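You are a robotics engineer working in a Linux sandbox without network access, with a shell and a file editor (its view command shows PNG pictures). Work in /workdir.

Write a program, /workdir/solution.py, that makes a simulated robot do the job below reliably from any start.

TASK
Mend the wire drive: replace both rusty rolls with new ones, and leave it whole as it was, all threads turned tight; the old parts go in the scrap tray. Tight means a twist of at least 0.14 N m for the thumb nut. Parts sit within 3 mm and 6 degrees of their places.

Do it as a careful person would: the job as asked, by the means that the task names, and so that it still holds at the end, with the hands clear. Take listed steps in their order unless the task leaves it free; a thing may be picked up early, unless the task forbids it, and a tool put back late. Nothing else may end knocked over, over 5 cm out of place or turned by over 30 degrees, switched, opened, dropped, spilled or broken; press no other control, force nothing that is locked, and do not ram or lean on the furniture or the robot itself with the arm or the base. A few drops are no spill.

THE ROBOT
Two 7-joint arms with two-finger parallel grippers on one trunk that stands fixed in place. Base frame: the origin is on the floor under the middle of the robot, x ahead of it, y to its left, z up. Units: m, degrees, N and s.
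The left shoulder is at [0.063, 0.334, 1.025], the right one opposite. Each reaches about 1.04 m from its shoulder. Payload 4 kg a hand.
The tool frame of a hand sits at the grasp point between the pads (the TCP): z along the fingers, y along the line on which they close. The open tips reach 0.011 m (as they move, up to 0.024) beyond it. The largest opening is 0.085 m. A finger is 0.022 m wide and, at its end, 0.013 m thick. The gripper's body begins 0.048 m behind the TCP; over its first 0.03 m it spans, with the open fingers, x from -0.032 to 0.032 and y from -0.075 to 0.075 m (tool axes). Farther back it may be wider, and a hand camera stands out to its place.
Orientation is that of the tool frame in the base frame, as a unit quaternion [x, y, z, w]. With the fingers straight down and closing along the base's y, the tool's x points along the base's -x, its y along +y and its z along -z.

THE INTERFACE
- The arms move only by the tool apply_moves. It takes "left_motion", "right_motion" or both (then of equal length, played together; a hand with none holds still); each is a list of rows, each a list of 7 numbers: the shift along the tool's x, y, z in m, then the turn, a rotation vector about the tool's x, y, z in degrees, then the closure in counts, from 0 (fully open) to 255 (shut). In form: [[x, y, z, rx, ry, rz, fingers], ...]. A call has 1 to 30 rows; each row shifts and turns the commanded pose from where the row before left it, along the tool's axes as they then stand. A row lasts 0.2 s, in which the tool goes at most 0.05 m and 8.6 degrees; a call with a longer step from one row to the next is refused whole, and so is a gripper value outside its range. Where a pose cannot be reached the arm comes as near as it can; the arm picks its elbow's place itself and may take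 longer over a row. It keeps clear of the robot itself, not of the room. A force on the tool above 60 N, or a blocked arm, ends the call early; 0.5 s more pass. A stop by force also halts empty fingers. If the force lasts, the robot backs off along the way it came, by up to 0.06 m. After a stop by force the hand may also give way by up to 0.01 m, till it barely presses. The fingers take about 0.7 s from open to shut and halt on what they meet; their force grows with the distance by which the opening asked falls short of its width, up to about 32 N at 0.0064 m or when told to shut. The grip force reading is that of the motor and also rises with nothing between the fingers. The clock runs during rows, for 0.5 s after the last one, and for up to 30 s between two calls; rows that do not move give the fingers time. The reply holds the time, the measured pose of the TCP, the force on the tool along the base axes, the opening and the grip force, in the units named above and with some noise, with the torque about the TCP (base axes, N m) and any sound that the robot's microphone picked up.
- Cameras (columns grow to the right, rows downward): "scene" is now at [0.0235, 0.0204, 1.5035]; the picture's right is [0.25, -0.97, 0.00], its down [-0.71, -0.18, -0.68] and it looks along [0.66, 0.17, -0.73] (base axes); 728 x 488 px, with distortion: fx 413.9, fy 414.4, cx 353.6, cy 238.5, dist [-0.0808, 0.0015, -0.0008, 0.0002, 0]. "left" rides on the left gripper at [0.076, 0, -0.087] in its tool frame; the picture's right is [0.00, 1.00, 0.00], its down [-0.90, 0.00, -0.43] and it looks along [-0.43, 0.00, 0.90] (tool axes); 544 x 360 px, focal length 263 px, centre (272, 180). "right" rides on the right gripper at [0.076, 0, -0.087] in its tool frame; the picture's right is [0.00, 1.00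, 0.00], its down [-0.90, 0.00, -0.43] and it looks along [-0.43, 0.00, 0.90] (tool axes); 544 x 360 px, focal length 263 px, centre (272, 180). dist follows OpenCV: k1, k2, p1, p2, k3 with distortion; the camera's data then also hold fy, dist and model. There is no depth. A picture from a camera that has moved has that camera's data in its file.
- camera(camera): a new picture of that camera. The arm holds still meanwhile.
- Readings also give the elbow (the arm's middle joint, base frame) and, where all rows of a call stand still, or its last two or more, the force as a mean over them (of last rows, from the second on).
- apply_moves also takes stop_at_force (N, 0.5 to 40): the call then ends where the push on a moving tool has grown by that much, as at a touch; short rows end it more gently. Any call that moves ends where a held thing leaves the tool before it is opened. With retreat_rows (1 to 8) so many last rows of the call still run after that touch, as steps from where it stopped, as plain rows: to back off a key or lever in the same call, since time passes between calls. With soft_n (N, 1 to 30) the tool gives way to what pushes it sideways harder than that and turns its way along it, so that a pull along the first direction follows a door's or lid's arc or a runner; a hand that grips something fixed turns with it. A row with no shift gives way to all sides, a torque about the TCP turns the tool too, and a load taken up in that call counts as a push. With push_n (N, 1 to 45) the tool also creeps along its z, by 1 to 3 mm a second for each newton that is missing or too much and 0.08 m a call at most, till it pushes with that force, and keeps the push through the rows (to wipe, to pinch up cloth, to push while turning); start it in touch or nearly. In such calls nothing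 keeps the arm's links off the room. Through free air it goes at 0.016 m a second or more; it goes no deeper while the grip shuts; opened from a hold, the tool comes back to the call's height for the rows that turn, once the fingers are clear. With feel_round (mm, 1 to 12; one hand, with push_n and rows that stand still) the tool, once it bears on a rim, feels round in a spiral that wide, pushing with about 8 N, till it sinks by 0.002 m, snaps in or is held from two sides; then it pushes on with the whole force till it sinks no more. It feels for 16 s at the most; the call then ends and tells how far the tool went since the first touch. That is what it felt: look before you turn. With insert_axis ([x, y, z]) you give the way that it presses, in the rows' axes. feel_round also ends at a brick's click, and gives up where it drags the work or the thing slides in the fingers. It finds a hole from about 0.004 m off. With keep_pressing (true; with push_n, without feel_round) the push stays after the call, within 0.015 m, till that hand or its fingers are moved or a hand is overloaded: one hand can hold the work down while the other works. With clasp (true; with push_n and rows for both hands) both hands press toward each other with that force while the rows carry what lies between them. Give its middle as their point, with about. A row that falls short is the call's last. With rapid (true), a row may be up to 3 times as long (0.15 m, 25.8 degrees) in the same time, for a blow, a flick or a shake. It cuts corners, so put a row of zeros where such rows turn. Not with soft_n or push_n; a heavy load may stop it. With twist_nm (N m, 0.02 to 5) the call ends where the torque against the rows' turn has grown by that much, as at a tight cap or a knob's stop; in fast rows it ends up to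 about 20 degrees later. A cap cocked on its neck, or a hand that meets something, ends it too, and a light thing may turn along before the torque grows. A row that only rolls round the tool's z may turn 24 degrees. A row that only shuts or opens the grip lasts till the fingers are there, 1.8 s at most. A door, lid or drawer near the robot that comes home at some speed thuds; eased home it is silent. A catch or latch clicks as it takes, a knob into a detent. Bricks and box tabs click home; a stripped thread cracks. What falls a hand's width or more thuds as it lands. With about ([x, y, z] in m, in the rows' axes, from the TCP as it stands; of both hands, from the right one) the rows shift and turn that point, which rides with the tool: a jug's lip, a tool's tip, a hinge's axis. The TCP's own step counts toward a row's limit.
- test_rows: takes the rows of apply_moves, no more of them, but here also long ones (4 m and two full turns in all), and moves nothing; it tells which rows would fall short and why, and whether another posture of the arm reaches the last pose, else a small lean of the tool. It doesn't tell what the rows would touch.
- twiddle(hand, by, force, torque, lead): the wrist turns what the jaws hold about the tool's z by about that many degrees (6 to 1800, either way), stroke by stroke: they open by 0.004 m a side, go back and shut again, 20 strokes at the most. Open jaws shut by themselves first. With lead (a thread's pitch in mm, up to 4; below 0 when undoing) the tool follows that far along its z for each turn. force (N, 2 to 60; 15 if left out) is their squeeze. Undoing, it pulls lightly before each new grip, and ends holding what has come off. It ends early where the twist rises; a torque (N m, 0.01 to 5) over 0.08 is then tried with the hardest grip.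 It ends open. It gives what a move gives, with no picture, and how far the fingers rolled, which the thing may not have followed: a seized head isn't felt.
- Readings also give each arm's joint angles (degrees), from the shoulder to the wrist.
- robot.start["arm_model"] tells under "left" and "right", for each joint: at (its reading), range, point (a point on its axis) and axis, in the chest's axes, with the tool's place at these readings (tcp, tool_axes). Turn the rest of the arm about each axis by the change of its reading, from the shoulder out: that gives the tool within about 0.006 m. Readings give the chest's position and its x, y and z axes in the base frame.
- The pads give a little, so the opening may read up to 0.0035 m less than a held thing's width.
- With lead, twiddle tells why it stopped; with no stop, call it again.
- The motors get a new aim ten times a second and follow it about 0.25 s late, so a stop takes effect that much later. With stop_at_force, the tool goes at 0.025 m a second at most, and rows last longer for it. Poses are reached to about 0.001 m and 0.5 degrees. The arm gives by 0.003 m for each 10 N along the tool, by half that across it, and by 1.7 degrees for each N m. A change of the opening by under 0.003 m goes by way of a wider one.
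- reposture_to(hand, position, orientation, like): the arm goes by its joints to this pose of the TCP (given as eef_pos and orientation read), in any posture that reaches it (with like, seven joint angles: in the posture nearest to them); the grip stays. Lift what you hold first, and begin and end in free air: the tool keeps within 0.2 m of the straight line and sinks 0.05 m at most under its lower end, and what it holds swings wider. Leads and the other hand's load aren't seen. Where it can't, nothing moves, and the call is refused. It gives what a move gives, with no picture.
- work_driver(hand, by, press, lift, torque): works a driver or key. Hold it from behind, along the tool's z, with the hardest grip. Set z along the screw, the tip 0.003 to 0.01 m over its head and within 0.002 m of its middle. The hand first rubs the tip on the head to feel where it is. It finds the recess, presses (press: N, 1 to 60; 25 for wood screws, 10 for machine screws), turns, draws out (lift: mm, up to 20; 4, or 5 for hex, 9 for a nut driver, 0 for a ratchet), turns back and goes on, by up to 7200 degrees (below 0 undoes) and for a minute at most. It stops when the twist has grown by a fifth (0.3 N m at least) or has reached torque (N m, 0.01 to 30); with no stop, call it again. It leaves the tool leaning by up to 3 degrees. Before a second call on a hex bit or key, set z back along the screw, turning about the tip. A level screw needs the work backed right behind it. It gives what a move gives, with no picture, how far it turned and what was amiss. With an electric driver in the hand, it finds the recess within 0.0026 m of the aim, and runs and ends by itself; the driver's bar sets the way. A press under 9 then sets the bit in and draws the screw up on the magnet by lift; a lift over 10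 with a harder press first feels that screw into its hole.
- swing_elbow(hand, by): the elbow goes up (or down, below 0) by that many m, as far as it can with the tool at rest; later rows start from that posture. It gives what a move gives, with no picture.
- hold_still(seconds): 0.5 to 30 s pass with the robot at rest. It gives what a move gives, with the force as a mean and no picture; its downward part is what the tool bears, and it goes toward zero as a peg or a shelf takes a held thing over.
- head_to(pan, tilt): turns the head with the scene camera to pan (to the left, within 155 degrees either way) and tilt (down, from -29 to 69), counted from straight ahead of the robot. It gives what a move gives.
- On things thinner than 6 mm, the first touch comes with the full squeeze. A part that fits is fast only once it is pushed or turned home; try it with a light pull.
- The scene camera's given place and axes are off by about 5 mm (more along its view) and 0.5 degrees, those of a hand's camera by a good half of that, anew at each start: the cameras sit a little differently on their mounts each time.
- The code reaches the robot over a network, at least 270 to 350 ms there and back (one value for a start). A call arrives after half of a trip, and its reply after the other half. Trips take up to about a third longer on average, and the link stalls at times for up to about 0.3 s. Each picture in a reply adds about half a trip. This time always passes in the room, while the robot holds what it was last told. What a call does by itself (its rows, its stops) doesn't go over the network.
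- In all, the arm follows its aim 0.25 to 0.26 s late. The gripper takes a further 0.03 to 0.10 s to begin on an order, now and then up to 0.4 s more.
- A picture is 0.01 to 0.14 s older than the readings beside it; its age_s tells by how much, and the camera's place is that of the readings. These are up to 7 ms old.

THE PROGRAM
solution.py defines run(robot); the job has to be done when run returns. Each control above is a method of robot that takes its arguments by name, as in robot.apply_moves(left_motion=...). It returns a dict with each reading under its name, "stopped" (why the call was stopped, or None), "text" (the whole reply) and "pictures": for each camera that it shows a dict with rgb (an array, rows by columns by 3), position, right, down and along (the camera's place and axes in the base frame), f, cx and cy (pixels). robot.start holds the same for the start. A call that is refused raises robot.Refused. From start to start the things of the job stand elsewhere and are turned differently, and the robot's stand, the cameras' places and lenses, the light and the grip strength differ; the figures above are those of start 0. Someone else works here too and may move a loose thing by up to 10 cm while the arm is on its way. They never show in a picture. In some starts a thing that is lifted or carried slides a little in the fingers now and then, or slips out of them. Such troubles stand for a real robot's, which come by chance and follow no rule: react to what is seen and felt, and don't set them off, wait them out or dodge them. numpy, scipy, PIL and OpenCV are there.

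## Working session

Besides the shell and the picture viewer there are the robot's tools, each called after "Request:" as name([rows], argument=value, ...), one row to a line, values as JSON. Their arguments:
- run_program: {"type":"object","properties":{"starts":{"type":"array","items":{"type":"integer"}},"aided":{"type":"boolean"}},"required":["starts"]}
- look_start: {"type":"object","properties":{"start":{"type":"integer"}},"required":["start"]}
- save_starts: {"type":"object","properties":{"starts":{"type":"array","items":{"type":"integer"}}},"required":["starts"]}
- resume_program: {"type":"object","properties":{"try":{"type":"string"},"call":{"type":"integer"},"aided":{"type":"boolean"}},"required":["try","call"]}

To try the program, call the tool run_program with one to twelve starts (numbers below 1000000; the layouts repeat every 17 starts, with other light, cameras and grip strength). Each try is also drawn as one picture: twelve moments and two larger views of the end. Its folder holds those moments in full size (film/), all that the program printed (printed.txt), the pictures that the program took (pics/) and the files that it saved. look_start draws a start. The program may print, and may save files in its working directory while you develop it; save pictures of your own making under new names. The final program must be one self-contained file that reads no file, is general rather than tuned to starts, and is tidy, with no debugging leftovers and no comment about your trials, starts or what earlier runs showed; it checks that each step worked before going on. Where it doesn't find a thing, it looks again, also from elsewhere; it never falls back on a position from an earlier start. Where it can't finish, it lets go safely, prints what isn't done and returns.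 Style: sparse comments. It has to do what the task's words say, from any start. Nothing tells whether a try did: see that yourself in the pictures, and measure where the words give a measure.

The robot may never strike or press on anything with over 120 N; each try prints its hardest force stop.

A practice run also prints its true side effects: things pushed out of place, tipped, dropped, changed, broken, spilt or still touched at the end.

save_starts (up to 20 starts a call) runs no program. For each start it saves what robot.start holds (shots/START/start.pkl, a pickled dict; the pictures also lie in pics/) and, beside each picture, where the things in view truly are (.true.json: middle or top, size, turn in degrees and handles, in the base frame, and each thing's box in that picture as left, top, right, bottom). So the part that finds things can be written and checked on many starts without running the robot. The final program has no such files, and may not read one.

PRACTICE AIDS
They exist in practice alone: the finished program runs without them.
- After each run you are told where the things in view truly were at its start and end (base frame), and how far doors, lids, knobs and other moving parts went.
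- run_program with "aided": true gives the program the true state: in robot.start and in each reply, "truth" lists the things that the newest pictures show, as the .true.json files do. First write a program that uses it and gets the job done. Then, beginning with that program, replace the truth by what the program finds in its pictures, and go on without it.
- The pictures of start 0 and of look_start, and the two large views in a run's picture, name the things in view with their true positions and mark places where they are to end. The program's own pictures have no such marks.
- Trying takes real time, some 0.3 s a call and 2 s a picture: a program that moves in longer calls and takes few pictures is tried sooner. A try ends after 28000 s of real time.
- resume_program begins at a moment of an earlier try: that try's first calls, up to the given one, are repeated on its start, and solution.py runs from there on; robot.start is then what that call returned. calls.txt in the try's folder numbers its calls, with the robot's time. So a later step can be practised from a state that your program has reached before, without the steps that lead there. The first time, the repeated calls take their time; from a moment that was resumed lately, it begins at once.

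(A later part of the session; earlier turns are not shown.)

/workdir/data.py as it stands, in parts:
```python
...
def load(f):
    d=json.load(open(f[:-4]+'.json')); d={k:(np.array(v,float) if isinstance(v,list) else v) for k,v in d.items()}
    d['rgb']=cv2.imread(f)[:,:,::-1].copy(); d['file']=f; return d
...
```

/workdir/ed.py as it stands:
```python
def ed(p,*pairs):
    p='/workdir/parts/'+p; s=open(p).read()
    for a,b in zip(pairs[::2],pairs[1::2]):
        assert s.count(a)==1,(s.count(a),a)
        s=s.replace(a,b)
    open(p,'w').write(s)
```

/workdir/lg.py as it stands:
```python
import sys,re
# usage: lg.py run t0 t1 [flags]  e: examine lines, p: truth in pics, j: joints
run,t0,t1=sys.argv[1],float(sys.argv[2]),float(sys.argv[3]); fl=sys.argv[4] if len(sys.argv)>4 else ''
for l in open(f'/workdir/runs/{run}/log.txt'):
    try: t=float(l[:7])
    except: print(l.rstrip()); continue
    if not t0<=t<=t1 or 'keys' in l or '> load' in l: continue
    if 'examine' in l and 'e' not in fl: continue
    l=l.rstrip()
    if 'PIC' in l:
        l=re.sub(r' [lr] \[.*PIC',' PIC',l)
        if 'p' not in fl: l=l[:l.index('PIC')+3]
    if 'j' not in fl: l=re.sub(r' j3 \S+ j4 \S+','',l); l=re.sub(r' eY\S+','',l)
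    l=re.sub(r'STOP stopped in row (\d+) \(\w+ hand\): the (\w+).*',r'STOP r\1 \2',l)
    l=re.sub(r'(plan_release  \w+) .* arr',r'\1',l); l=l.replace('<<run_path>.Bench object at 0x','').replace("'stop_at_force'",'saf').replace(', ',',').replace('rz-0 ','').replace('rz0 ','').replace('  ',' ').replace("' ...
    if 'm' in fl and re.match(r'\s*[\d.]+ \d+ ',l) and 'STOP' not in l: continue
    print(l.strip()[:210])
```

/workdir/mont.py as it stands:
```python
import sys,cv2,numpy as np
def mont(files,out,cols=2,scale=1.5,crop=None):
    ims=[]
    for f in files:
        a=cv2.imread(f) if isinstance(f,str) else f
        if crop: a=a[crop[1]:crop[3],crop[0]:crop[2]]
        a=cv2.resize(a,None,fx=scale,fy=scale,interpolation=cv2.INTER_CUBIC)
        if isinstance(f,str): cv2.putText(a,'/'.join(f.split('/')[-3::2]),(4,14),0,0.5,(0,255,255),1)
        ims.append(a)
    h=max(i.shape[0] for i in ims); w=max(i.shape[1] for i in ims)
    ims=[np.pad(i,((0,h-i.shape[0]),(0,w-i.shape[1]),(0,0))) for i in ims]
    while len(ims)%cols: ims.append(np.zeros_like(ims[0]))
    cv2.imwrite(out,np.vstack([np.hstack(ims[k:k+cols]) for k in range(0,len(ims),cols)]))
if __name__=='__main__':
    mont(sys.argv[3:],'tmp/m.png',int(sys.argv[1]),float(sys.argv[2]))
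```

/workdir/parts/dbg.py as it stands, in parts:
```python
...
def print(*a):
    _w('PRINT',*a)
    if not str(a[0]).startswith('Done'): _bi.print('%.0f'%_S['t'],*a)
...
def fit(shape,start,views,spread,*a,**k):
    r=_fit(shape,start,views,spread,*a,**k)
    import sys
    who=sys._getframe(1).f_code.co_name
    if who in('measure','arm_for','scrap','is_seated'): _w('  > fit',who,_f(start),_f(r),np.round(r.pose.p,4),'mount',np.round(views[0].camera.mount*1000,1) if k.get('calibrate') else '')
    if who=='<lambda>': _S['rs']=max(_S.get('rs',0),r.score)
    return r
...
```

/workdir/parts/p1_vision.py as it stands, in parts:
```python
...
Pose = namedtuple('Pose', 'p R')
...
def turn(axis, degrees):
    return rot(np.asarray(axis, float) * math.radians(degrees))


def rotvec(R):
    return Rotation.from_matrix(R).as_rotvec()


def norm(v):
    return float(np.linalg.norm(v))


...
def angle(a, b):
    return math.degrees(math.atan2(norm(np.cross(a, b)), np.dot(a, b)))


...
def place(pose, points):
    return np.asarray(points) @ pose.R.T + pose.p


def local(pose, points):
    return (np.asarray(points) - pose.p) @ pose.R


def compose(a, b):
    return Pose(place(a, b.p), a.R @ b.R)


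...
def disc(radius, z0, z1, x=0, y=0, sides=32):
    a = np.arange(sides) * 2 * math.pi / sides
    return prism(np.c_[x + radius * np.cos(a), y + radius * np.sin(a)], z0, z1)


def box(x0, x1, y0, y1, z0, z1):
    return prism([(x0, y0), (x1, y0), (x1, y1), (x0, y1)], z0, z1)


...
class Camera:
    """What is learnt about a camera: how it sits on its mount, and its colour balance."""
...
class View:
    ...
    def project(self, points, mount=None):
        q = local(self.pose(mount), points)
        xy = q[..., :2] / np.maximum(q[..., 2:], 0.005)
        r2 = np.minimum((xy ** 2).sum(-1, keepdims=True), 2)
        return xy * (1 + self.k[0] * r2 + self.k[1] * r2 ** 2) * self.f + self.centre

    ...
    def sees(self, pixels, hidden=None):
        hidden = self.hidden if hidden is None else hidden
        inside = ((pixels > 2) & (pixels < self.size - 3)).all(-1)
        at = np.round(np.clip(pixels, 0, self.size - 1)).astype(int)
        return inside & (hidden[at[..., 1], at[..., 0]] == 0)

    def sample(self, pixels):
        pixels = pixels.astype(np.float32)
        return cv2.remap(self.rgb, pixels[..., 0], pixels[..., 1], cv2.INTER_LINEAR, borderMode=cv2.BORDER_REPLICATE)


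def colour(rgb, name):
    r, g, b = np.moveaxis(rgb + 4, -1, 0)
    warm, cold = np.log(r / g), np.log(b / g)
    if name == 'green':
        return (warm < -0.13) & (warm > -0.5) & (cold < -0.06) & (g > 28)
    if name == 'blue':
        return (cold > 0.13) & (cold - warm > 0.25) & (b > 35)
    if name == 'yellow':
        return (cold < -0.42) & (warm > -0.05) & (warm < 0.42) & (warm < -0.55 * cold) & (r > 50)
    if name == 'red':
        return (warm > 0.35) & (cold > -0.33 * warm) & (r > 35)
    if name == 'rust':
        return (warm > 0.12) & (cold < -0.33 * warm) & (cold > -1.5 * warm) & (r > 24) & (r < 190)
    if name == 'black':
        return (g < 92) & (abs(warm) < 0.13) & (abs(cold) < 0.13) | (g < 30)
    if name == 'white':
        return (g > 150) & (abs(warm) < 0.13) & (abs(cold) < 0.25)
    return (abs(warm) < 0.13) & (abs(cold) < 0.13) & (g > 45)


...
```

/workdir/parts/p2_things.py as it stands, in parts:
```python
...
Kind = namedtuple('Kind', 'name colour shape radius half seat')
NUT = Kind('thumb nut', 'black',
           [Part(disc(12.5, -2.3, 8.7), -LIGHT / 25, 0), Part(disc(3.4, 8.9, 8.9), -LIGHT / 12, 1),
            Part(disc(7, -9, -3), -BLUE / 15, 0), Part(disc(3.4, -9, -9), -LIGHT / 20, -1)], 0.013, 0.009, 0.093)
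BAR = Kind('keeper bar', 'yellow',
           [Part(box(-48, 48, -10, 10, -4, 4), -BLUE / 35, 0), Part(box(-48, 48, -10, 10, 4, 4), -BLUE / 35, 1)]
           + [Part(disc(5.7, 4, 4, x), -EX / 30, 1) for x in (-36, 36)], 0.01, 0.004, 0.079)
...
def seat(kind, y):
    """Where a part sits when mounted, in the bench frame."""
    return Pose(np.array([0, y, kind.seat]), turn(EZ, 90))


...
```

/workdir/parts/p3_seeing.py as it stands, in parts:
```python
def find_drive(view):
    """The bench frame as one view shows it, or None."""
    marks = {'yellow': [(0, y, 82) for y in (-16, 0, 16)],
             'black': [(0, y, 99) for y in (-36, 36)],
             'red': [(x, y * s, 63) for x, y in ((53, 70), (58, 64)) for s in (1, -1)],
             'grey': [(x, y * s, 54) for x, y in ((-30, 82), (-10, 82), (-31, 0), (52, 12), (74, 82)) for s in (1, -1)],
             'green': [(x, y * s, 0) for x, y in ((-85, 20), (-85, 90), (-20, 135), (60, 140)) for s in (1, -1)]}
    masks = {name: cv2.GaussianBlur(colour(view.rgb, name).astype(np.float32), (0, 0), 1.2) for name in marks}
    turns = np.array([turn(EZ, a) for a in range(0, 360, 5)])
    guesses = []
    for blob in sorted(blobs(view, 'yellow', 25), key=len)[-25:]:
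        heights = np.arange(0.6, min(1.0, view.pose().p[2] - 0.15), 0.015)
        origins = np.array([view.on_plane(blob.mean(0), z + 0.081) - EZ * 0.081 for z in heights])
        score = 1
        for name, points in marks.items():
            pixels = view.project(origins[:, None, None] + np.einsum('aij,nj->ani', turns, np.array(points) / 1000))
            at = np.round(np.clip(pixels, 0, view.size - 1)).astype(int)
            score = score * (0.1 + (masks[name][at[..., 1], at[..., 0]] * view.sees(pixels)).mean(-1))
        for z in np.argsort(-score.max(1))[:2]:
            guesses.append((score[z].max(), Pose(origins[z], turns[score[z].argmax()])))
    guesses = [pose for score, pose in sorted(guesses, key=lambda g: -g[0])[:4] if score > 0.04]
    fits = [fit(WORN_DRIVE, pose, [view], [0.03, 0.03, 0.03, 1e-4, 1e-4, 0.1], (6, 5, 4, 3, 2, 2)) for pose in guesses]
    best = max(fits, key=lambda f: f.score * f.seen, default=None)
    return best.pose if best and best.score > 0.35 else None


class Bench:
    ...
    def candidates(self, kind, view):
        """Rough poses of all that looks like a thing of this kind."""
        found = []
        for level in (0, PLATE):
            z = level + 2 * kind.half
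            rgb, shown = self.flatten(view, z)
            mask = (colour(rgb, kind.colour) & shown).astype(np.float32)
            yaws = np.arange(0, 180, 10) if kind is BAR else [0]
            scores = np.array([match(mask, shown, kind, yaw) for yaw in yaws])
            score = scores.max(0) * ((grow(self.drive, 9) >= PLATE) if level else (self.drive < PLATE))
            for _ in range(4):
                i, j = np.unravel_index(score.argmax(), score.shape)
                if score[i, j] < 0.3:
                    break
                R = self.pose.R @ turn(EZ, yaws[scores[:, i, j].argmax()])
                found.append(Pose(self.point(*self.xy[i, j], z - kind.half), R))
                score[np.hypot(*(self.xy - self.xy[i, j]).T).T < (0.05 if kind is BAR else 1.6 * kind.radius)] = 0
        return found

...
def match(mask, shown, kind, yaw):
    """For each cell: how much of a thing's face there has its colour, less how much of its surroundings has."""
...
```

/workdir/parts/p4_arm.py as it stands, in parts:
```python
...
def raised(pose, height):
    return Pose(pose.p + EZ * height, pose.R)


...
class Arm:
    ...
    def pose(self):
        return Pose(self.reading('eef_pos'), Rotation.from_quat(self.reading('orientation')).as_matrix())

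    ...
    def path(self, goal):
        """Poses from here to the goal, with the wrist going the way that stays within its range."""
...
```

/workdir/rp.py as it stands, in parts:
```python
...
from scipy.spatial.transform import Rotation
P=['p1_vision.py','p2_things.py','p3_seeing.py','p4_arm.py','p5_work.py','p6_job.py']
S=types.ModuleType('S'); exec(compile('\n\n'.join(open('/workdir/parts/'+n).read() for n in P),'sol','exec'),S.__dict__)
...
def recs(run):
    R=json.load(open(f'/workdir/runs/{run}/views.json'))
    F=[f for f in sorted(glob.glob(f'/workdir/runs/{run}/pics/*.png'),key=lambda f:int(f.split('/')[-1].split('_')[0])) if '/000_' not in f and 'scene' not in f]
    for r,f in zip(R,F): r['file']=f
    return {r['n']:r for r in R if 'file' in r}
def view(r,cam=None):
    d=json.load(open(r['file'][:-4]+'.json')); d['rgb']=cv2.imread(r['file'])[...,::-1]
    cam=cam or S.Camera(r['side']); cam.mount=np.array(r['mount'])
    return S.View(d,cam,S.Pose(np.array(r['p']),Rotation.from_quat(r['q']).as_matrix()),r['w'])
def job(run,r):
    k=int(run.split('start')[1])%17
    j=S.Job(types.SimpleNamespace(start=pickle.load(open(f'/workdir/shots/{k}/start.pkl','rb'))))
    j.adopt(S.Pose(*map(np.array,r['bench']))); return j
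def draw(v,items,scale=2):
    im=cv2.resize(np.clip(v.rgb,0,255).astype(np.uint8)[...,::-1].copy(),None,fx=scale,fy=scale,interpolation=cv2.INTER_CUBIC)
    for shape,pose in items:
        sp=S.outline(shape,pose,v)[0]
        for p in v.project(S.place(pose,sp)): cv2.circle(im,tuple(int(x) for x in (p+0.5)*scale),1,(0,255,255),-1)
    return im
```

```bash
cd /workdir && python3 lg.py 013_start8 455 510 p | cut -c1-170; echo; python3 lg.py 013_start15 425 470 p | cut -c1-170; python3 lg.py 013_start15 545 590 p | cut -c1-170
```

```text
455.3 183 l [-93.0,121.4,81.1] ln0.4 j7 84 w38.8 F [0.2,0.7,-0.9] Tz 0.04 11r rz15 g255
455.3 184 PIC new[-101,-61,6] kee[-148,297,4] thu[-111,27,8] rus[-79,174,10] rus[-94,122,64]t9 scr[-86,148,14]
455.3  > regard rusty roll [-1.6 -0. 16.7] askew 9.8 s0.72 True true [-1.2 0.7 17.6] tilt 9
455.3  > fit scrap <[-86.1,147.8,0.0] tilt0> Fit(<[-85.1,149.5,0.0] tilt0> s0.75 v0.68) [0.6197 0.27  0.7405] mount
458.3 185 l [-92.6,122.5,42.4] ln0.3 j7 84 w38.8 F [-0.6,0.3,-1.6] Tz -0.03 2r g255 {saf: 4}
460.0 186 l [-94.7,122.4,30.4] ln0.1 j7 84 w38.8 F [-0.3,0.0,-0.7] Tz 0.03 1r g255 {saf: 3} STOP r1 force
461.4 187 l [-94.0,122.8,31.6] ln0.3 j7 83 w48.2 F [-1.0,-0.5,-0.9] Tz 0.01 1r g112
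462.7 188 l [-92.4,123.9,82.7] ln0.3 j7 83 w48.2 F [-0.4,-0.2,-1.2] Tz 0.0 2r g112
462.7 189 PIC new[-101,-61,6] kee[-148,297,4] thu[-111,27,8] rus[-79,174,10] rus[-95,124,10] scr[-86,148,14]
462.7  > rolls_in_tray v189 -> [<[-93.8,124.2,10.8] tilt0> <[-78.4,173.6,10.6] tilt1>]
462.7 PRINT Done: put the right rusty roll in the scrap tray.
466.7 190 l [-140.3,-32.3,102.8] ln12.1 j7 29 w85.5 F [-0.8,-0.1,1.1] Tz 0.01 9r rz-50 g1
466.7 191 PIC new[-101,-61,6] thu[-111,27,8] thu[-110,-150,8] rus[-95,124,10] scr[-86,148,14]
466.7  > guesses new roll v191 -> [<[-101.0,-60.8,3.3] tilt1> <[-101.0,-60.9,3.4] tilt2>]
471.1 192 l [-118.6,-51.7,113.6] ln14.1 j7 -32 w85.5 F [0.3,0.4,0.0] Tz 0.0 13r rz-80 g1
471.1 193 PIC new[-101,-61,6] thu[-111,27,8] thu[-110,-150,8] rus[-95,124,10] rol[-45,-230,10]
471.1  > settled new roll <[-101.2,-61.1,5.7] tilt0> [v191 v193] -> <[-101.1,-61.0,6.0] tilt0>
471.1  > confirm new roll <[-101.0,-60.8,3.3] tilt1> v191 -> [left [v191 v193]]
471.1  > plan_grasp left new roll [v191 v193] -> <[-101.1,-61.0,23.3] tilt180>
474.9 194 l [-101.7,-62.7,72.6] ln0.2 j7 -12 w51.1 F [-0.4,1.5,0.6] Tz -0.01 8r rz39 g102
474.9 195 PIC new[-30,-253,18] new[-101,-61,6] thu[-111,27,8] thu[-110,-150,8] rus[-95,124,10] rol[-45,-230,10] scr[-86,148,14]
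474.9  > settled new roll <[-101.2,-61.0,6.0] tilt0> [v191 v193 v195] -> <[-101.2,-61.1,6.0] tilt0>
477.5 196 l [-102.8,-61.0,46.0] ln0.3 j7 -11 w51.1 F [-0.8,0.3,0.2] Tz 0.02 1r g102 {saf: 5}
478.5 197 l [-100.8,-60.7,45.8] ln0.2 j7 -10 w51.1 F [0.1,0.3,-0.2] Tz -0.01 1r g102 {saf: 6}
480.2 198 l [-100.9,-60.8,22.4] ln0.3 j7 -10 w51.1 F [0.9,-0.2,-0.9] Tz 0.01 1r g102 {saf: 4}
481.7 199 l [-100.3,-60.8,23.3] ln0.3 j7 -10 w0.4 F [1.1,0.5,1.5] Tz 0.02 1r g255
481.7 PRINT Trying again: the fingers did not close on the new roll.
482.9 200 l [-101.0,-59.6,23.6] ln0.4 j7 -10 w9.6 F [0.6,1.6,2.6] Tz 0.01 1r g227
485.8 201 l [-100.7,-58.9,72.6] ln0.3 j7 -10 w9.8 F [0.3,-0.7,0.2] Tz -0.01 2r g227 {saf: 8}
486.9 202 l [-100.9,-58.9,86.8] ln0.3 j7 -11 w9.8 F [-0.2,-0.2,1.5] Tz 0.0 1r g227
488.6 203 l [-145.4,-42.6,103.7] ln12.2 j7 11 w84.9 F [-0.1,-0.2,-0.6] Tz 0.0 4r rz20 g1
488.6 204 PIC new[-153,-24,6] thu[-111,27,8] thu[-110,-150,8] rus[-95,124,10] scr[-86,148,14]
488.6  > guesses new roll v204 -> [<[-153.2,-23.0,5.9] tilt0>]
492.6 205 l [-192.5,-31.0,110.0] ln11.7 j7 -37 w84.9 F [0.6,0.5,-0.5] Tz -0.01 10r rz-60 g1
492.6 206 PIC new[-153,-24,6] thu[-111,27,8] thu[-110,-150,8] rus[-95,124,10]
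492.6  > settled new roll <[-152.9,-23.3,6.9] tilt1> [v204 v206] -> <[-153.2,-23.3,6.0] tilt0>
492.6  > confirm new roll <[-153.2,-23.0,5.9] tilt0> v204 -> [left [v204 v206]]
492.6  > plan_grasp left new roll [v204 v206] -> <[-153.2,-23.3,23.4] tilt180>
496.0 207 l [-152.2,-22.4,73.6] ln0.3 j7 -32 w50.9 F [0.2,0.1,-1.0] Tz 0.04 5r rz11 g102
496.0 208 PIC new[-153,-24,6] thu[-111,27,8] thu[-110,-150,8] rus[-79,174,10] rus[-95,124,10] scr[-86,148,14]
496.0  > settled new roll <[-152.8,-23.4,7.0] tilt1> [v204 v206 v208] -> <[-153.3,-23.6,6.0] tilt0>
498.8 209 l [-154.1,-25.4,44.8] ln0.4 j7 -31 w50.9 F [0.5,0.4,0.7] Tz 0.01 1r g102 {saf: 5}
499.8 210 l [-152.7,-24.6,45.9] ln0.5 j7 -31 w50.9 F [0.2,-0.8,-0.2] Tz 0.0 1r g102 {saf: 6}
500.9 211 l [-153.6,-23.1,45.2] ln0.2 j7 -32 w50.9 F [1.3,-0.1,-0.3] Tz 0.01 1r g102 {saf: 6}
502.6 212 l [-151.4,-22.9,22.6] ln0.2 j7 -31 w50.9 F [0.0,1.8,0.0] Tz 0.02 1r g102 {saf: 4}
504.3 213 l [-151.3,-22.9,22.9] ln0.0 j7 -31 w39.6 F [-0.3,0.4,-0.5] Tz -0.01 1r g255
506.4 214 l [-153.4,-24.2,54.4] ln0.2 j7 -31 w39.6 F [-0.4,-0.6,-1.2] Tz 0.0 1r g255 {saf: 7}
506.4 215 PIC new[-155,-26,36] thu[-111,27,8] thu[-110,-150,8] rus[-79,174,10] rus[-95,124,10] scr[-86,148,14]
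506.4  > regard new roll [-3.2 0. 17.2] askew 0.1 s0.65 True true [-2.2 0.5 17.9] tilt 0

428.8 168 l [-42.6,-19.7,169.1] ln15.5 j7 35 w85.3 F [1.2,0.2,0.1] Tz 0.0 15r rz99 g1
428.8 169 PIC new[-84,14,6] thu[-107,101,9] thu[-110,-73,9] rus[1,-36,69]
428.8  > settled rusty roll <[0.1,-35.8,68.5] tilt1> [v167 v169] -> <[-0.0,-36.0,69.0] tilt0>
428.8  > confirm rusty roll <[0.2,-35.9,68.3] tilt2> v167 -> [left [v167 v169]]
428.8  > plan_grasp left rusty roll [v167 v169] -> <[-0.4,-34.7,86.4] tilt170>
432.1 170 l [-1.9,-35.1,136.2] ln10.2 j7 60 w51.2 F [-0.5,-0.6,-0.2] Tz -0.03 5r rz15 g102
432.1 171 PIC new[-84,14,6] thu[-107,101,9] thu[-110,-73,9] rus[1,-36,69] rol[-2,-215,10]
432.1  > settled rusty roll <[0.2,-35.7,68.7] tilt1> [v167 v169 v171] -> <[-0.0,-36.0,69.0] tilt0>
434.8 172 l [-0.4,-34.0,108.6] ln9.8 j7 61 w51.2 F [0.1,0.3,0.3] Tz -0.02 1r g102 {saf: 5}
435.8 173 l [0.8,-33.6,108.7] ln10.2 j7 61 w51.2 F [1.2,-0.4,-0.3] Tz 0.04 1r g102 {saf: 6}
436.9 174 l [-0.5,-34.9,108.3] ln10.2 j7 61 w51.2 F [-0.6,0.1,-0.4] Tz -0.01 1r g102 {saf: 6}
438.6 175 l [-0.7,-35.8,85.4] ln10.2 j7 61 w51.2 F [-0.7,-0.2,0.2] Tz 0.03 1r g102 {saf: 4}
440.0 176 l [-0.2,-35.7,86.6] ln9.8 j7 61 w38.5 F [2.4,1.1,0.4] Tz 0.0 1r g255
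442.3 177 l [-0.8,-36.5,122.7] ln9.7 j7 60 w0.0 F [-1.3,0.4,-0.2] Tz 0.03 2r g255 {saf: 7}
442.3 PRINT Trying again: the rusty roll slipped out.
443.5 178 l [-0.7,-36.4,122.3] ln9.7 j7 60 w9.9 F [0.4,-0.4,0.0] Tz -0.01 1r g228
444.9 179 l [-0.6,-36.5,134.2] ln9.8 j7 60 w9.9 F [0.6,0.8,0.3] Tz 0.0 1r g228 {saf: 8}
446.1 180 l [-0.5,-34.7,147.9] ln9.7 j7 60 w9.9 F [0.4,-0.8,-1.1] Tz -0.01 1r g228
449.4 181 l [7.9,235.2,130.6] ln10.0 j7 13 w85.2 F [0.8,-0.6,-1.1] Tz -0.03 12r rz-74 g1
449.4 182 PIC thu[-107,101,9] rus[59,260,10] scr[50,233,15]
449.4  > find_tray [v182] -> <[48.3,233.3,0.1] tilt0>
449.4  > rolls_in_tray v182 -> [<[58.9,260.2,10.5] tilt1>]
453.8 183 l [-42.7,-22.2,200.4] ln9.9 j7 8 w85.2 F [-1.3,-0.5,-1.0] Tz -0.02 13r rz20 g1
453.8 184 PIC new[-84,14,6] thu[-110,-73,9] rus[1,-36,69]
453.8  > guesses rusty roll v184 -> [<[-0.4,-35.1,67.8] tilt4> <[-0.4,-35.2,68.4] tilt1> <[-0.3,-35.1,69.1] tilt3>]
459.4 185 l [-42.1,-20.2,169.4] ln33.3 j7 -64 w85.2 F [1.4,-0.3,0.8] Tz 0.03 18r rz-118 g1
459.4 186 PIC new[-84,14,6] thu[-107,101,9] thu[-110,-73,9] rus[1,-36,69]
459.4  > settled rusty roll <[-0.5,-34.9,69.5] tilt3> [v184 v186] -> <[-0.0,-36.0,69.0] tilt0>
459.4  > confirm rusty roll <[-0.4,-35.1,67.8] tilt4> v184 -> [left [v184 v186]]
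459.4  > plan_grasp left rusty roll [v184 v186] -> <[-0.4,-34.7,86.4] tilt170>
463.0 187 l [-1.1,-34.4,136.2] ln9.9 j7 -105 w51.3 F [0.4,-0.6,0.7] Tz 0.02 6r rz-9 g102
463.0 188 PIC new[-84,14,6] thu[-107,101,9] thu[-110,-73,9] rus[1,-36,69]
463.0  > settled rusty roll <[-0.3,-35.2,69.8] tilt2> [v184 v186 v188] -> <[-0.0,-36.0,69.0] tilt0>
465.7 189 l [-1.8,-34.9,108.3] ln10.0 j7 -104 w51.3 F [-0.1,-0.2,-0.5] Tz 0.04 1r g102 {saf: 5}
466.7 190 l [0.6,-34.6,108.6] ln9.8 j7 -104 w51.3 F [0.0,-0.1,0.6] Tz 0.0 1r g102 {saf: 6}
467.7 191 l [0.0,-35.4,108.9] ln10.5 j7 -104 w51.3 F [1.1,-0.6,0.2] Tz -0.01 1r g102 {saf: 6}
468.8 192 l [0.2,-33.8,107.9] ln9.8 j7 -104 w51.3 F [0.2,1.2,-0.3] Tz 0.02 1r g102 {saf: 6}
469.8 193 l [-1.0,-35.0,108.4] ln10.0 j7 -104 w51.3 F [-0.2,0.7,0.1] Tz 0.02 1r g102 {saf: 6}
550.2 232 l [-167.5,-263.3,103.9] ln11.9 j7 -18 w85.3 F [-0.8,0.4,-0.5] Tz -0.03 24r rz65 g1
550.2 233 PIC new[-128,-284,6] kee[-138,-158,4] rol[-2,-215,10]
550.2  > guesses new roll v233 -> [<[-129.2,-284.5,5.0] tilt1> <[-129.2,-284.5,5.0] tilt1>]
554.7 234 l [-147.8,-268.4,113.7] ln12.4 j7 46 w85.3 F [0.4,0.5,0.0] Tz -0.01 13r rz80 g1
554.7 235 PIC new[-128,-284,6] kee[-138,-158,4] rol[-2,-215,10]
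554.7  > settled new roll <[-128.9,-284.5,6.1] tilt0> [v233 v235] -> <[-128.9,-284.5,6.0] tilt0>
554.7  > confirm new roll <[-129.2,-284.5,5.0] tilt1> v233 -> [left [v233 v235]]
554.7  > plan_grasp left new roll [v233 v235] -> <[-128.9,-284.5,23.4] tilt180>
557.8 236 l [-127.0,-281.5,73.5] ln0.3 j7 45 w51.1 F [0.2,-0.3,0.3] Tz 0.01 4r rz-9 g102
557.8 237 PIC new[-128,-284,6] kee[-138,-158,4] thu[-110,-73,9] rol[-2,-215,10]
557.8  > settled new roll <[-128.9,-284.4,6.5] tilt1> [v233 v235 v237] -> <[-128.8,-284.4,6.0] tilt0>
560.5 238 l [-128.2,-285.7,44.0] ln0.5 j7 45 w51.1 F [-0.6,0.2,-0.4] Tz 0.0 1r g102 {saf: 5}
561.6 239 l [-129.8,-284.2,45.2] ln0.4 j7 45 w51.1 F [-0.6,-0.6,0.5] Tz 0.01 1r g102 {saf: 6}
562.6 240 l [-128.6,-285.1,44.7] ln0.3 j7 45 w51.1 F [-0.7,-0.3,0.0] Tz -0.02 1r g102 {saf: 6}
563.9 241 l [-129.5,-284.7,46.8] ln0.3 j7 45 w51.1 F [-0.2,0.4,0.0] Tz 0.0 1r g102 {saf: 6}
564.9 242 l [-129.4,-284.6,45.4] ln0.1 j7 45 w51.1 F [-0.1,0.2,1.1] Tz -0.04 1r g102 {saf: 6}
566.0 243 l [-129.4,-284.7,45.5] ln0.1 j7 45 w51.1 F [0.4,-0.1,0.1] Tz -0.02 1r g102 {saf: 6}
567.7 244 l [-128.7,-283.6,23.5] ln0.1 j7 45 w51.1 F [-0.3,-0.7,0.2] Tz -0.01 1r g102 {saf: 4}
569.3 245 l [-128.7,-283.5,23.8] ln0.1 j7 45 w0.0 F [-0.1,0.7,-0.3] Tz 0.01 1r g255
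569.3 PRINT Trying again: the fingers did not close on the new roll.
570.6 246 l [-128.7,-283.7,24.2] ln0.3 j7 45 w10.0 F [0.2,0.3,-0.1] Tz 0.0 1r g228
573.4 247 l [-127.9,-282.3,74.7] ln0.3 j7 45 w10.0 F [0.3,0.0,0.6] Tz -0.01 2r g228 {saf: 8}
574.8 248 l [-127.6,-281.6,86.5] ln0.1 j7 46 w10.0 F [-0.4,0.9,-0.1] Tz 0.03 1r g228
576.8 249 l [-159.0,-249.4,106.0] ln11.7 j7 18 w84.7 F [-0.7,-0.3,-0.3] Tz 0.0 6r rz-30 g1
576.8 250 PIC new[-64,-343,6] kee[-138,-158,4] thu[-110,-73,9] rol[-2,-215,10]
576.8  > guesses new roll v250 -> [<[-63.1,-343.6,2.9] tilt2>]
583.5 251 l [-312.6,216.5,327.8] ln0.4 j7 3 w84.7 F [0.0,0.4,0.0] Tz 0.0 24r rz-60 g1
588.8 252 r [-112.4,-348.7,103.2] ln11.9 j7 -15 w85.0 F [0.1,0.7,0.4] Tz 0.0 20r rz-45 g1
588.8 253 PIC new[-64,-343,6] kee[-138,-158,4] rol[-2,-215,10]
588.8  > guesses new roll v253 -> [<[-64.3,-343.9,4.8] tilt1>]
```

```bash
cd /workdir && cat > tmp/a2.py <<'E'
import sys; sys.path.insert(0,'/workdir')
from rp import *
from mont import mont
ims=[]
for run in ('013_start5','013_start12'):
    R=recs(run); v=view(R[3]); 
    fit0=S.fit
    def f(*a,**k):
        r=fit0(*a,**k); print(run,a[1].p,np.degrees(S.rotvec(a[1].R)[2]).round(),'->',r.pose.p,np.degrees(S.rotvec(r.pose.R)[2]).round(),round(r.score,2),round(r.seen,2)); return r
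    S.fit=f; S.find_drive(v); S.fit=fit0
    P=S.Pose(*map(np.array,R[max(R)]['bench'])); r=S.fit(S.WORN_DRIVE,P,[v],[0.03]*3+[1e-4,1e-4,0.1]); print('true',P.p,r.pose.p,r.score)
    im=cv2.imread(R[3]['file']); m=np.zeros_like(im)
    for n,c in (('yellow',(0,255,255)),('red',(0,0,255)),('grey',(150,150,150)),('black',(255,0,0)),('green',(0,120,0))): m[S.colour(v.rgb,n)]=c
    ims+=[np.hstack([im,m])]
R=recs('013_start2'); j=job('013_start2',R[435]); vs=[view(R[n]) for n in (435,437,439)]
home=S.compose(j.bench.pose,S.seat(S.NUT,-0.036))
ims.append(np.hstack([draw(v,[(S.NUT.shape,home)])[180:540,360:722] for v in vs]+[np.zeros((360,2,3),np.uint8)]))
cv2.imwrite('tmp/o.png',np.vstack(ims))
E
python3 tmp/a2.py
```

```text
true [0.705 0.32  0.739] [0.703 0.319 0.738] 0.663377393605688
013_start12 [0.7   0.142 0.705] -15.0 -> [0.704 0.135 0.713] -7.0 0.11 0.66
013_start12 [0.725 0.118 0.72 ] -10.0 -> [0.719 0.117 0.715] -8.0 0.1 0.64
true [0.704 0.12  0.741] [0.706 0.119 0.743] 0.6664634270512048
```

View /workdir/tmp/o.png

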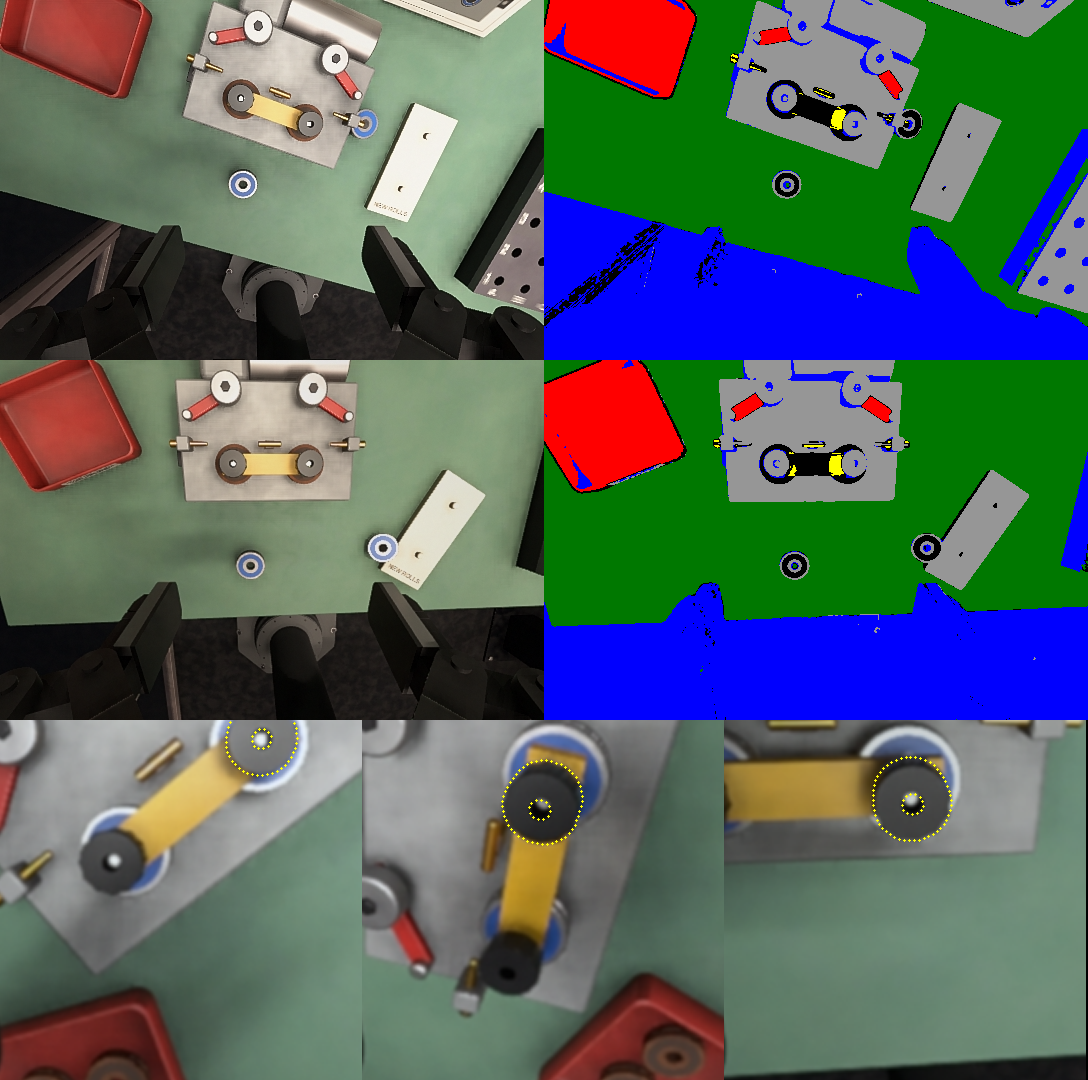

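```bash
cd /workdir && cat > tmp/a3.py <<'E'
import sys; sys.path.insert(0,'/workdir')
from rp import *
import os,collections
K={k.name:k for k in (S.NUT,S.BAR,S.NEW,S.RUSTY)}
D=collections.defaultdict(list)
for d in sorted(glob.glob('runs/01[23]_*')):
    run=os.path.basename(d); R=recs(run); cams={}
    for n,r in R.items():
        if n<12 and 0: continue
        v=view(r,cams.setdefault(r['side'],S.Camera(r['side'])))
        if not np.any(r['mount']): v.camera.mount=np.array([x for x in R.values() if x['side']==r['side']][-1]['mount'])
        for t in r['truth']:
            k=K.get(t['name'])
            if not k or t['tilt']>2: continue
            p=np.array(t['centre'])
            if S.norm(p-r['p'])<0.035: continue
            zb=p[2]-0.74
            if k in (S.NEW,S.RUSTY) and 0.06<zb<0.075: continue
            P=S.Pose(p,S.turn(S.EZ,t.get('turn',0)))
            face=S.box(-18,18,-5,5,4,4) if k is S.BAR else S.disc(8,8.7,8.7,sides=12) if k is S.NUT else S.disc(13.8 if k is S.NEW else 18.3,6,6,sides=12)
            px=v.project(S.place(P,face))
            if not v.sees(px).all(): continue
            c=v.sample(px[None])[0]
            D[k.name].append((*np.median(c,0),S.colour(c,k.colour).mean(),S.norm(v.pose().p-p),n,int(run.split('start')[1])))
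pickle.dump(dict(D),open('tmp/col.pkl','wb'))
for k,a in D.items():
    a=np.array(a); r,g,b=(a[:,:3]+4).T; w,c=np.log(r/g),np.log(b/g); q=[0,1,5,25,50,75,95,99,100]
    print(k,len(a),'miss',(a[:,3]<0.5).mean().round(3)); print(' g',np.percentile(g,q)); print(' warm',np.percentile(w,q)); print(' cold',np.percentile(c,q))
E
python3 tmp/a3.py; python3 -c "
import json;print(json.load(open('/workdir/runs/013_start5/views.json'))[0]['truth'][0])"
```

```text
new roll 476 miss 0.0
 g [ 54.273  62.157  73.829  98.536 116.21  131.528 155.562 169.433 187.512]
 warm [-0.761 -0.664 -0.577 -0.437 -0.335 -0.258 -0.18  -0.13  -0.065]
 cold [0.224 0.269 0.323 0.402 0.48  0.537 0.611 0.656 0.707]
keeper bar 438 miss 0.71
 g [ 55.969  66.568  73.892  95.964 115.933 134.029 165.533 205.817 217.827]
 warm [-0.27  -0.262 -0.255 -0.23   0.024  0.12   0.247  0.267  0.307]
 cold [-2.114 -1.704 -1.163 -0.327 -0.166 -0.144 -0.028 -0.016 -0.004]
thumb nut 1031 miss 0.084
 g [ 12.004  20.437  27.086  40.805  58.073  71.867  99.402 121.3   141.104]
 warm [-0.032 -0.019 -0.012  0.001  0.013  0.024  0.042  0.07   0.286]
 cold [-1.495 -0.028 -0.01   0.001  0.01   0.018  0.033  0.048  0.082]
rusty roll 281 miss 0.046
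 g [ 34.841  38.931  51.996  58.977  65.299  71.225  85.002 114.703 171.116]
 warm [0.018 0.05  0.315 0.358 0.385 0.411 0.463 0.644 0.692]
 cold [-0.37  -0.332 -0.292 -0.246 -0.222 -0.197 -0.162  0.014  0.026]
{'name': 'new roll', 'centre': [0.732, 0.195, 0.748], 'size': [0.04, 0.04, 0.012], 'yaw': -160.0, 'tilt': 7, 'foot_top_z': [0.739, 0.757]}
```

```bash
cd /workdir && sed -i "s/t.get('turn',0)/t['yaw']/" tmp/a3.py && python3 tmp/a3.py | sed -n 5,8p; python3 -c "
import pickle,numpy as np
np.set_printoptions(suppress=True,precision=2,linewidth=200)
D=pickle.load(open('/workdir/tmp/col.pkl','rb'))
a=np.array(D['keeper bar']); print(a[a[:,3]<0.5][:20])
a=np.array(D['thumb nut']); print(np.sort(a[:,1])[-25:])"
```

```text
keeper bar 464 miss 0.002
 g [ 73.532  79.931  91.297 120.699 160.529 181.691 204.464 216.679 231.041]
 warm [-0.005  0.038  0.108  0.189  0.228  0.256  0.278  0.307  0.321]
 cold [-2.114 -2.013 -1.771 -1.288 -1.041 -0.827 -0.579 -0.511 -0.088]
[[145.58 143.9  131.49   0.25   0.47 207.     5.  ]]
[110.3  110.83 112.06 112.95 114.17 114.53 114.78 115.   115.13 115.16 115.78 116.38 116.81 116.82 117.39 118.24 123.18 123.69 124.71 124.78 124.88 129.58 131.81 133.32 137.1 ]
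```

```bash
cd /workdir && python3 - <<'E'
from ed import ed
ed('p1_vision.py',
"(cold < -0.42) & (warm > -0.05) & (warm < 0.42) & (warm < -0.55 * cold) & (r > 50)","(cold < -0.28) & (warm > -0.05) & (warm < 0.42) & (warm < -0.7 * cold) & (r > 50)",
'''    if name == 'black':
        return (g < 92) & (abs(warm) < 0.13) & (abs(cold) < 0.13) | (g < 30)
''','''    if name in ('black', 'dark'):
        return (g < (92 if name == 'black' else 150)) & (abs(warm) < 0.13) & (abs(cold) < 0.13) | (g < 30)
''')
ed('p2_things.py',"NUT = Kind('thumb nut', 'black',","NUT = Kind('thumb nut', 'dark',")
ed('p3_seeing.py',"'black': [(0, y, 99)","'dark': [(0, y, 99)",
'''            mask = (colour(rgb, kind.colour) & shown).astype(np.float32)
            yaws = np.arange(0, 180, 10) if kind is BAR else [0]
            scores = np.array([match(mask, shown, kind, yaw) for yaw in yaws])
''','''            masks = [(colour(rgb, name) & shown).astype(np.float32) for name in [kind.colour] + ['black'] * (kind is NUT)]
            yaws = np.arange(0, 180, 10) if kind is BAR else [0]
            scores = np.array([[match(mask, shown, kind, yaw) for yaw in yaws] for mask in masks]).max(0)
''')
E
cat > tmp/a4.py <<'E'
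import sys; sys.path.insert(0,'/workdir')
from rp import *
import os
out=[]
for d in sorted(glob.glob('runs/01[23]_*')):
    run=os.path.basename(d); R=recs(run); cams={}
    last=R[max(R)]; j=job(run,last)
    f=[]
    for n in sorted(R)[:5]:
        v=view(R[n]); P=S.find_drive(v); f.append(None if P is None else round(S.norm(P.p-j.bench.pose.p)*1000))
    print(run,f)
    for n,r in R.items():
        if n<250: continue
        for t in r['truth']:
            if t['name']=='thumb nut' and abs(t['centre'][2]-0.833)<0.0011 and S.norm(np.array(t['centre'])-r['p'])<0.2:
                v=view(r,cams.setdefault(r['side'],S.Camera(r['side'])))
                y=0.036*np.sign(S.local(j.bench.pose,t['centre'])[1]); home=S.compose(j.bench.pose,S.seat(S.NUT,y))
                a=S.fit(S.NUT.shape[:1],home,[v],[3e-4,3e-4,0.004,1e-4,1e-4,1e-4]); b=S.fit(S.NUT.shape[:1],S.raised(home,0.004),[v],[3e-4,3e-4,0.004,1e-4,1e-4,1e-4])
                if a.seen>0.5: out.append((S.angle(v.pose().p-home.p,S.EZ),S.norm(v.pose().p-home.p)*1000,(a.pose.p[2]-home.p[2])*1000,(b.pose.p[2]-home.p[2])*1000,a.score))
out=np.array(out)
for lo,hi in((0,8),(8,16),(16,25),(25,60)):
    o=out[(out[:,0]>=lo)&(out[:,0]<hi)]; print(lo,hi,len(o)); 
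    if len(o): print(np.percentile(o[:,1:],[0,10,50,90,100],axis=0).T.round(2))
E
python3 tmp/a4.py
```

```text
012_start0 [5, 4, 4, 4, 4]
012_start13 [5, 5, 4, 4, 4]
013_start1 [5, 5, 5, 5, 5]
013_start10 [5, 6, 6, 5, 5]
013_start11 [2, 3, 3, 3, 2]
013_start12 [3, 3, 3, 3, 3]
013_start15 [4, 4, 4, 4, 4]
013_start16 [2, 2, 2, 2, 2]
013_start2 [2, 1, 1, 1, 1]
013_start3 [2, 2, 2, 2, 2]
013_start4 [2, 3, 3, 2, 3]
013_start5 [3, 3, 3, 3, 3]
013_start8 [5, 5, 5, 5, 5]
013_start9 [3, 4, 4, 3, 3]
0 8 10
[[138.42 142.11 206.88 210.74 214.96]
 [ -2.6   -1.63   0.92   5.34   5.48]
 [ -2.3   -0.86   1.3    6.27   6.47]
 [  0.53   0.57   0.65   0.74   0.75]]
8 16 20
[[152.65 207.46 212.61 216.57 219.12]
 [ -1.37  -1.08  -0.12   0.43   1.72]
 [ -1.1   -0.52   0.38   0.91   2.26]
 [  0.43   0.6    0.74   0.81   0.82]]
16 25 20
[[134.29 138.37 153.12 186.41 218.  ]
 [ -1.13  -0.83  -0.36   0.41   0.69]
 [ -1.02  -0.68  -0.27   0.56   0.76]
 [  0.57   0.59   0.71   0.77   0.83]]
25 60 53
[[149.09 159.21 164.7  215.99 253.17]
 [ -0.73  -0.54  -0.11   0.26   0.6 ]
 [ -0.66  -0.51  -0.02   0.3    0.64]
 [  0.53   0.6    0.66   0.79   0.87]]
```

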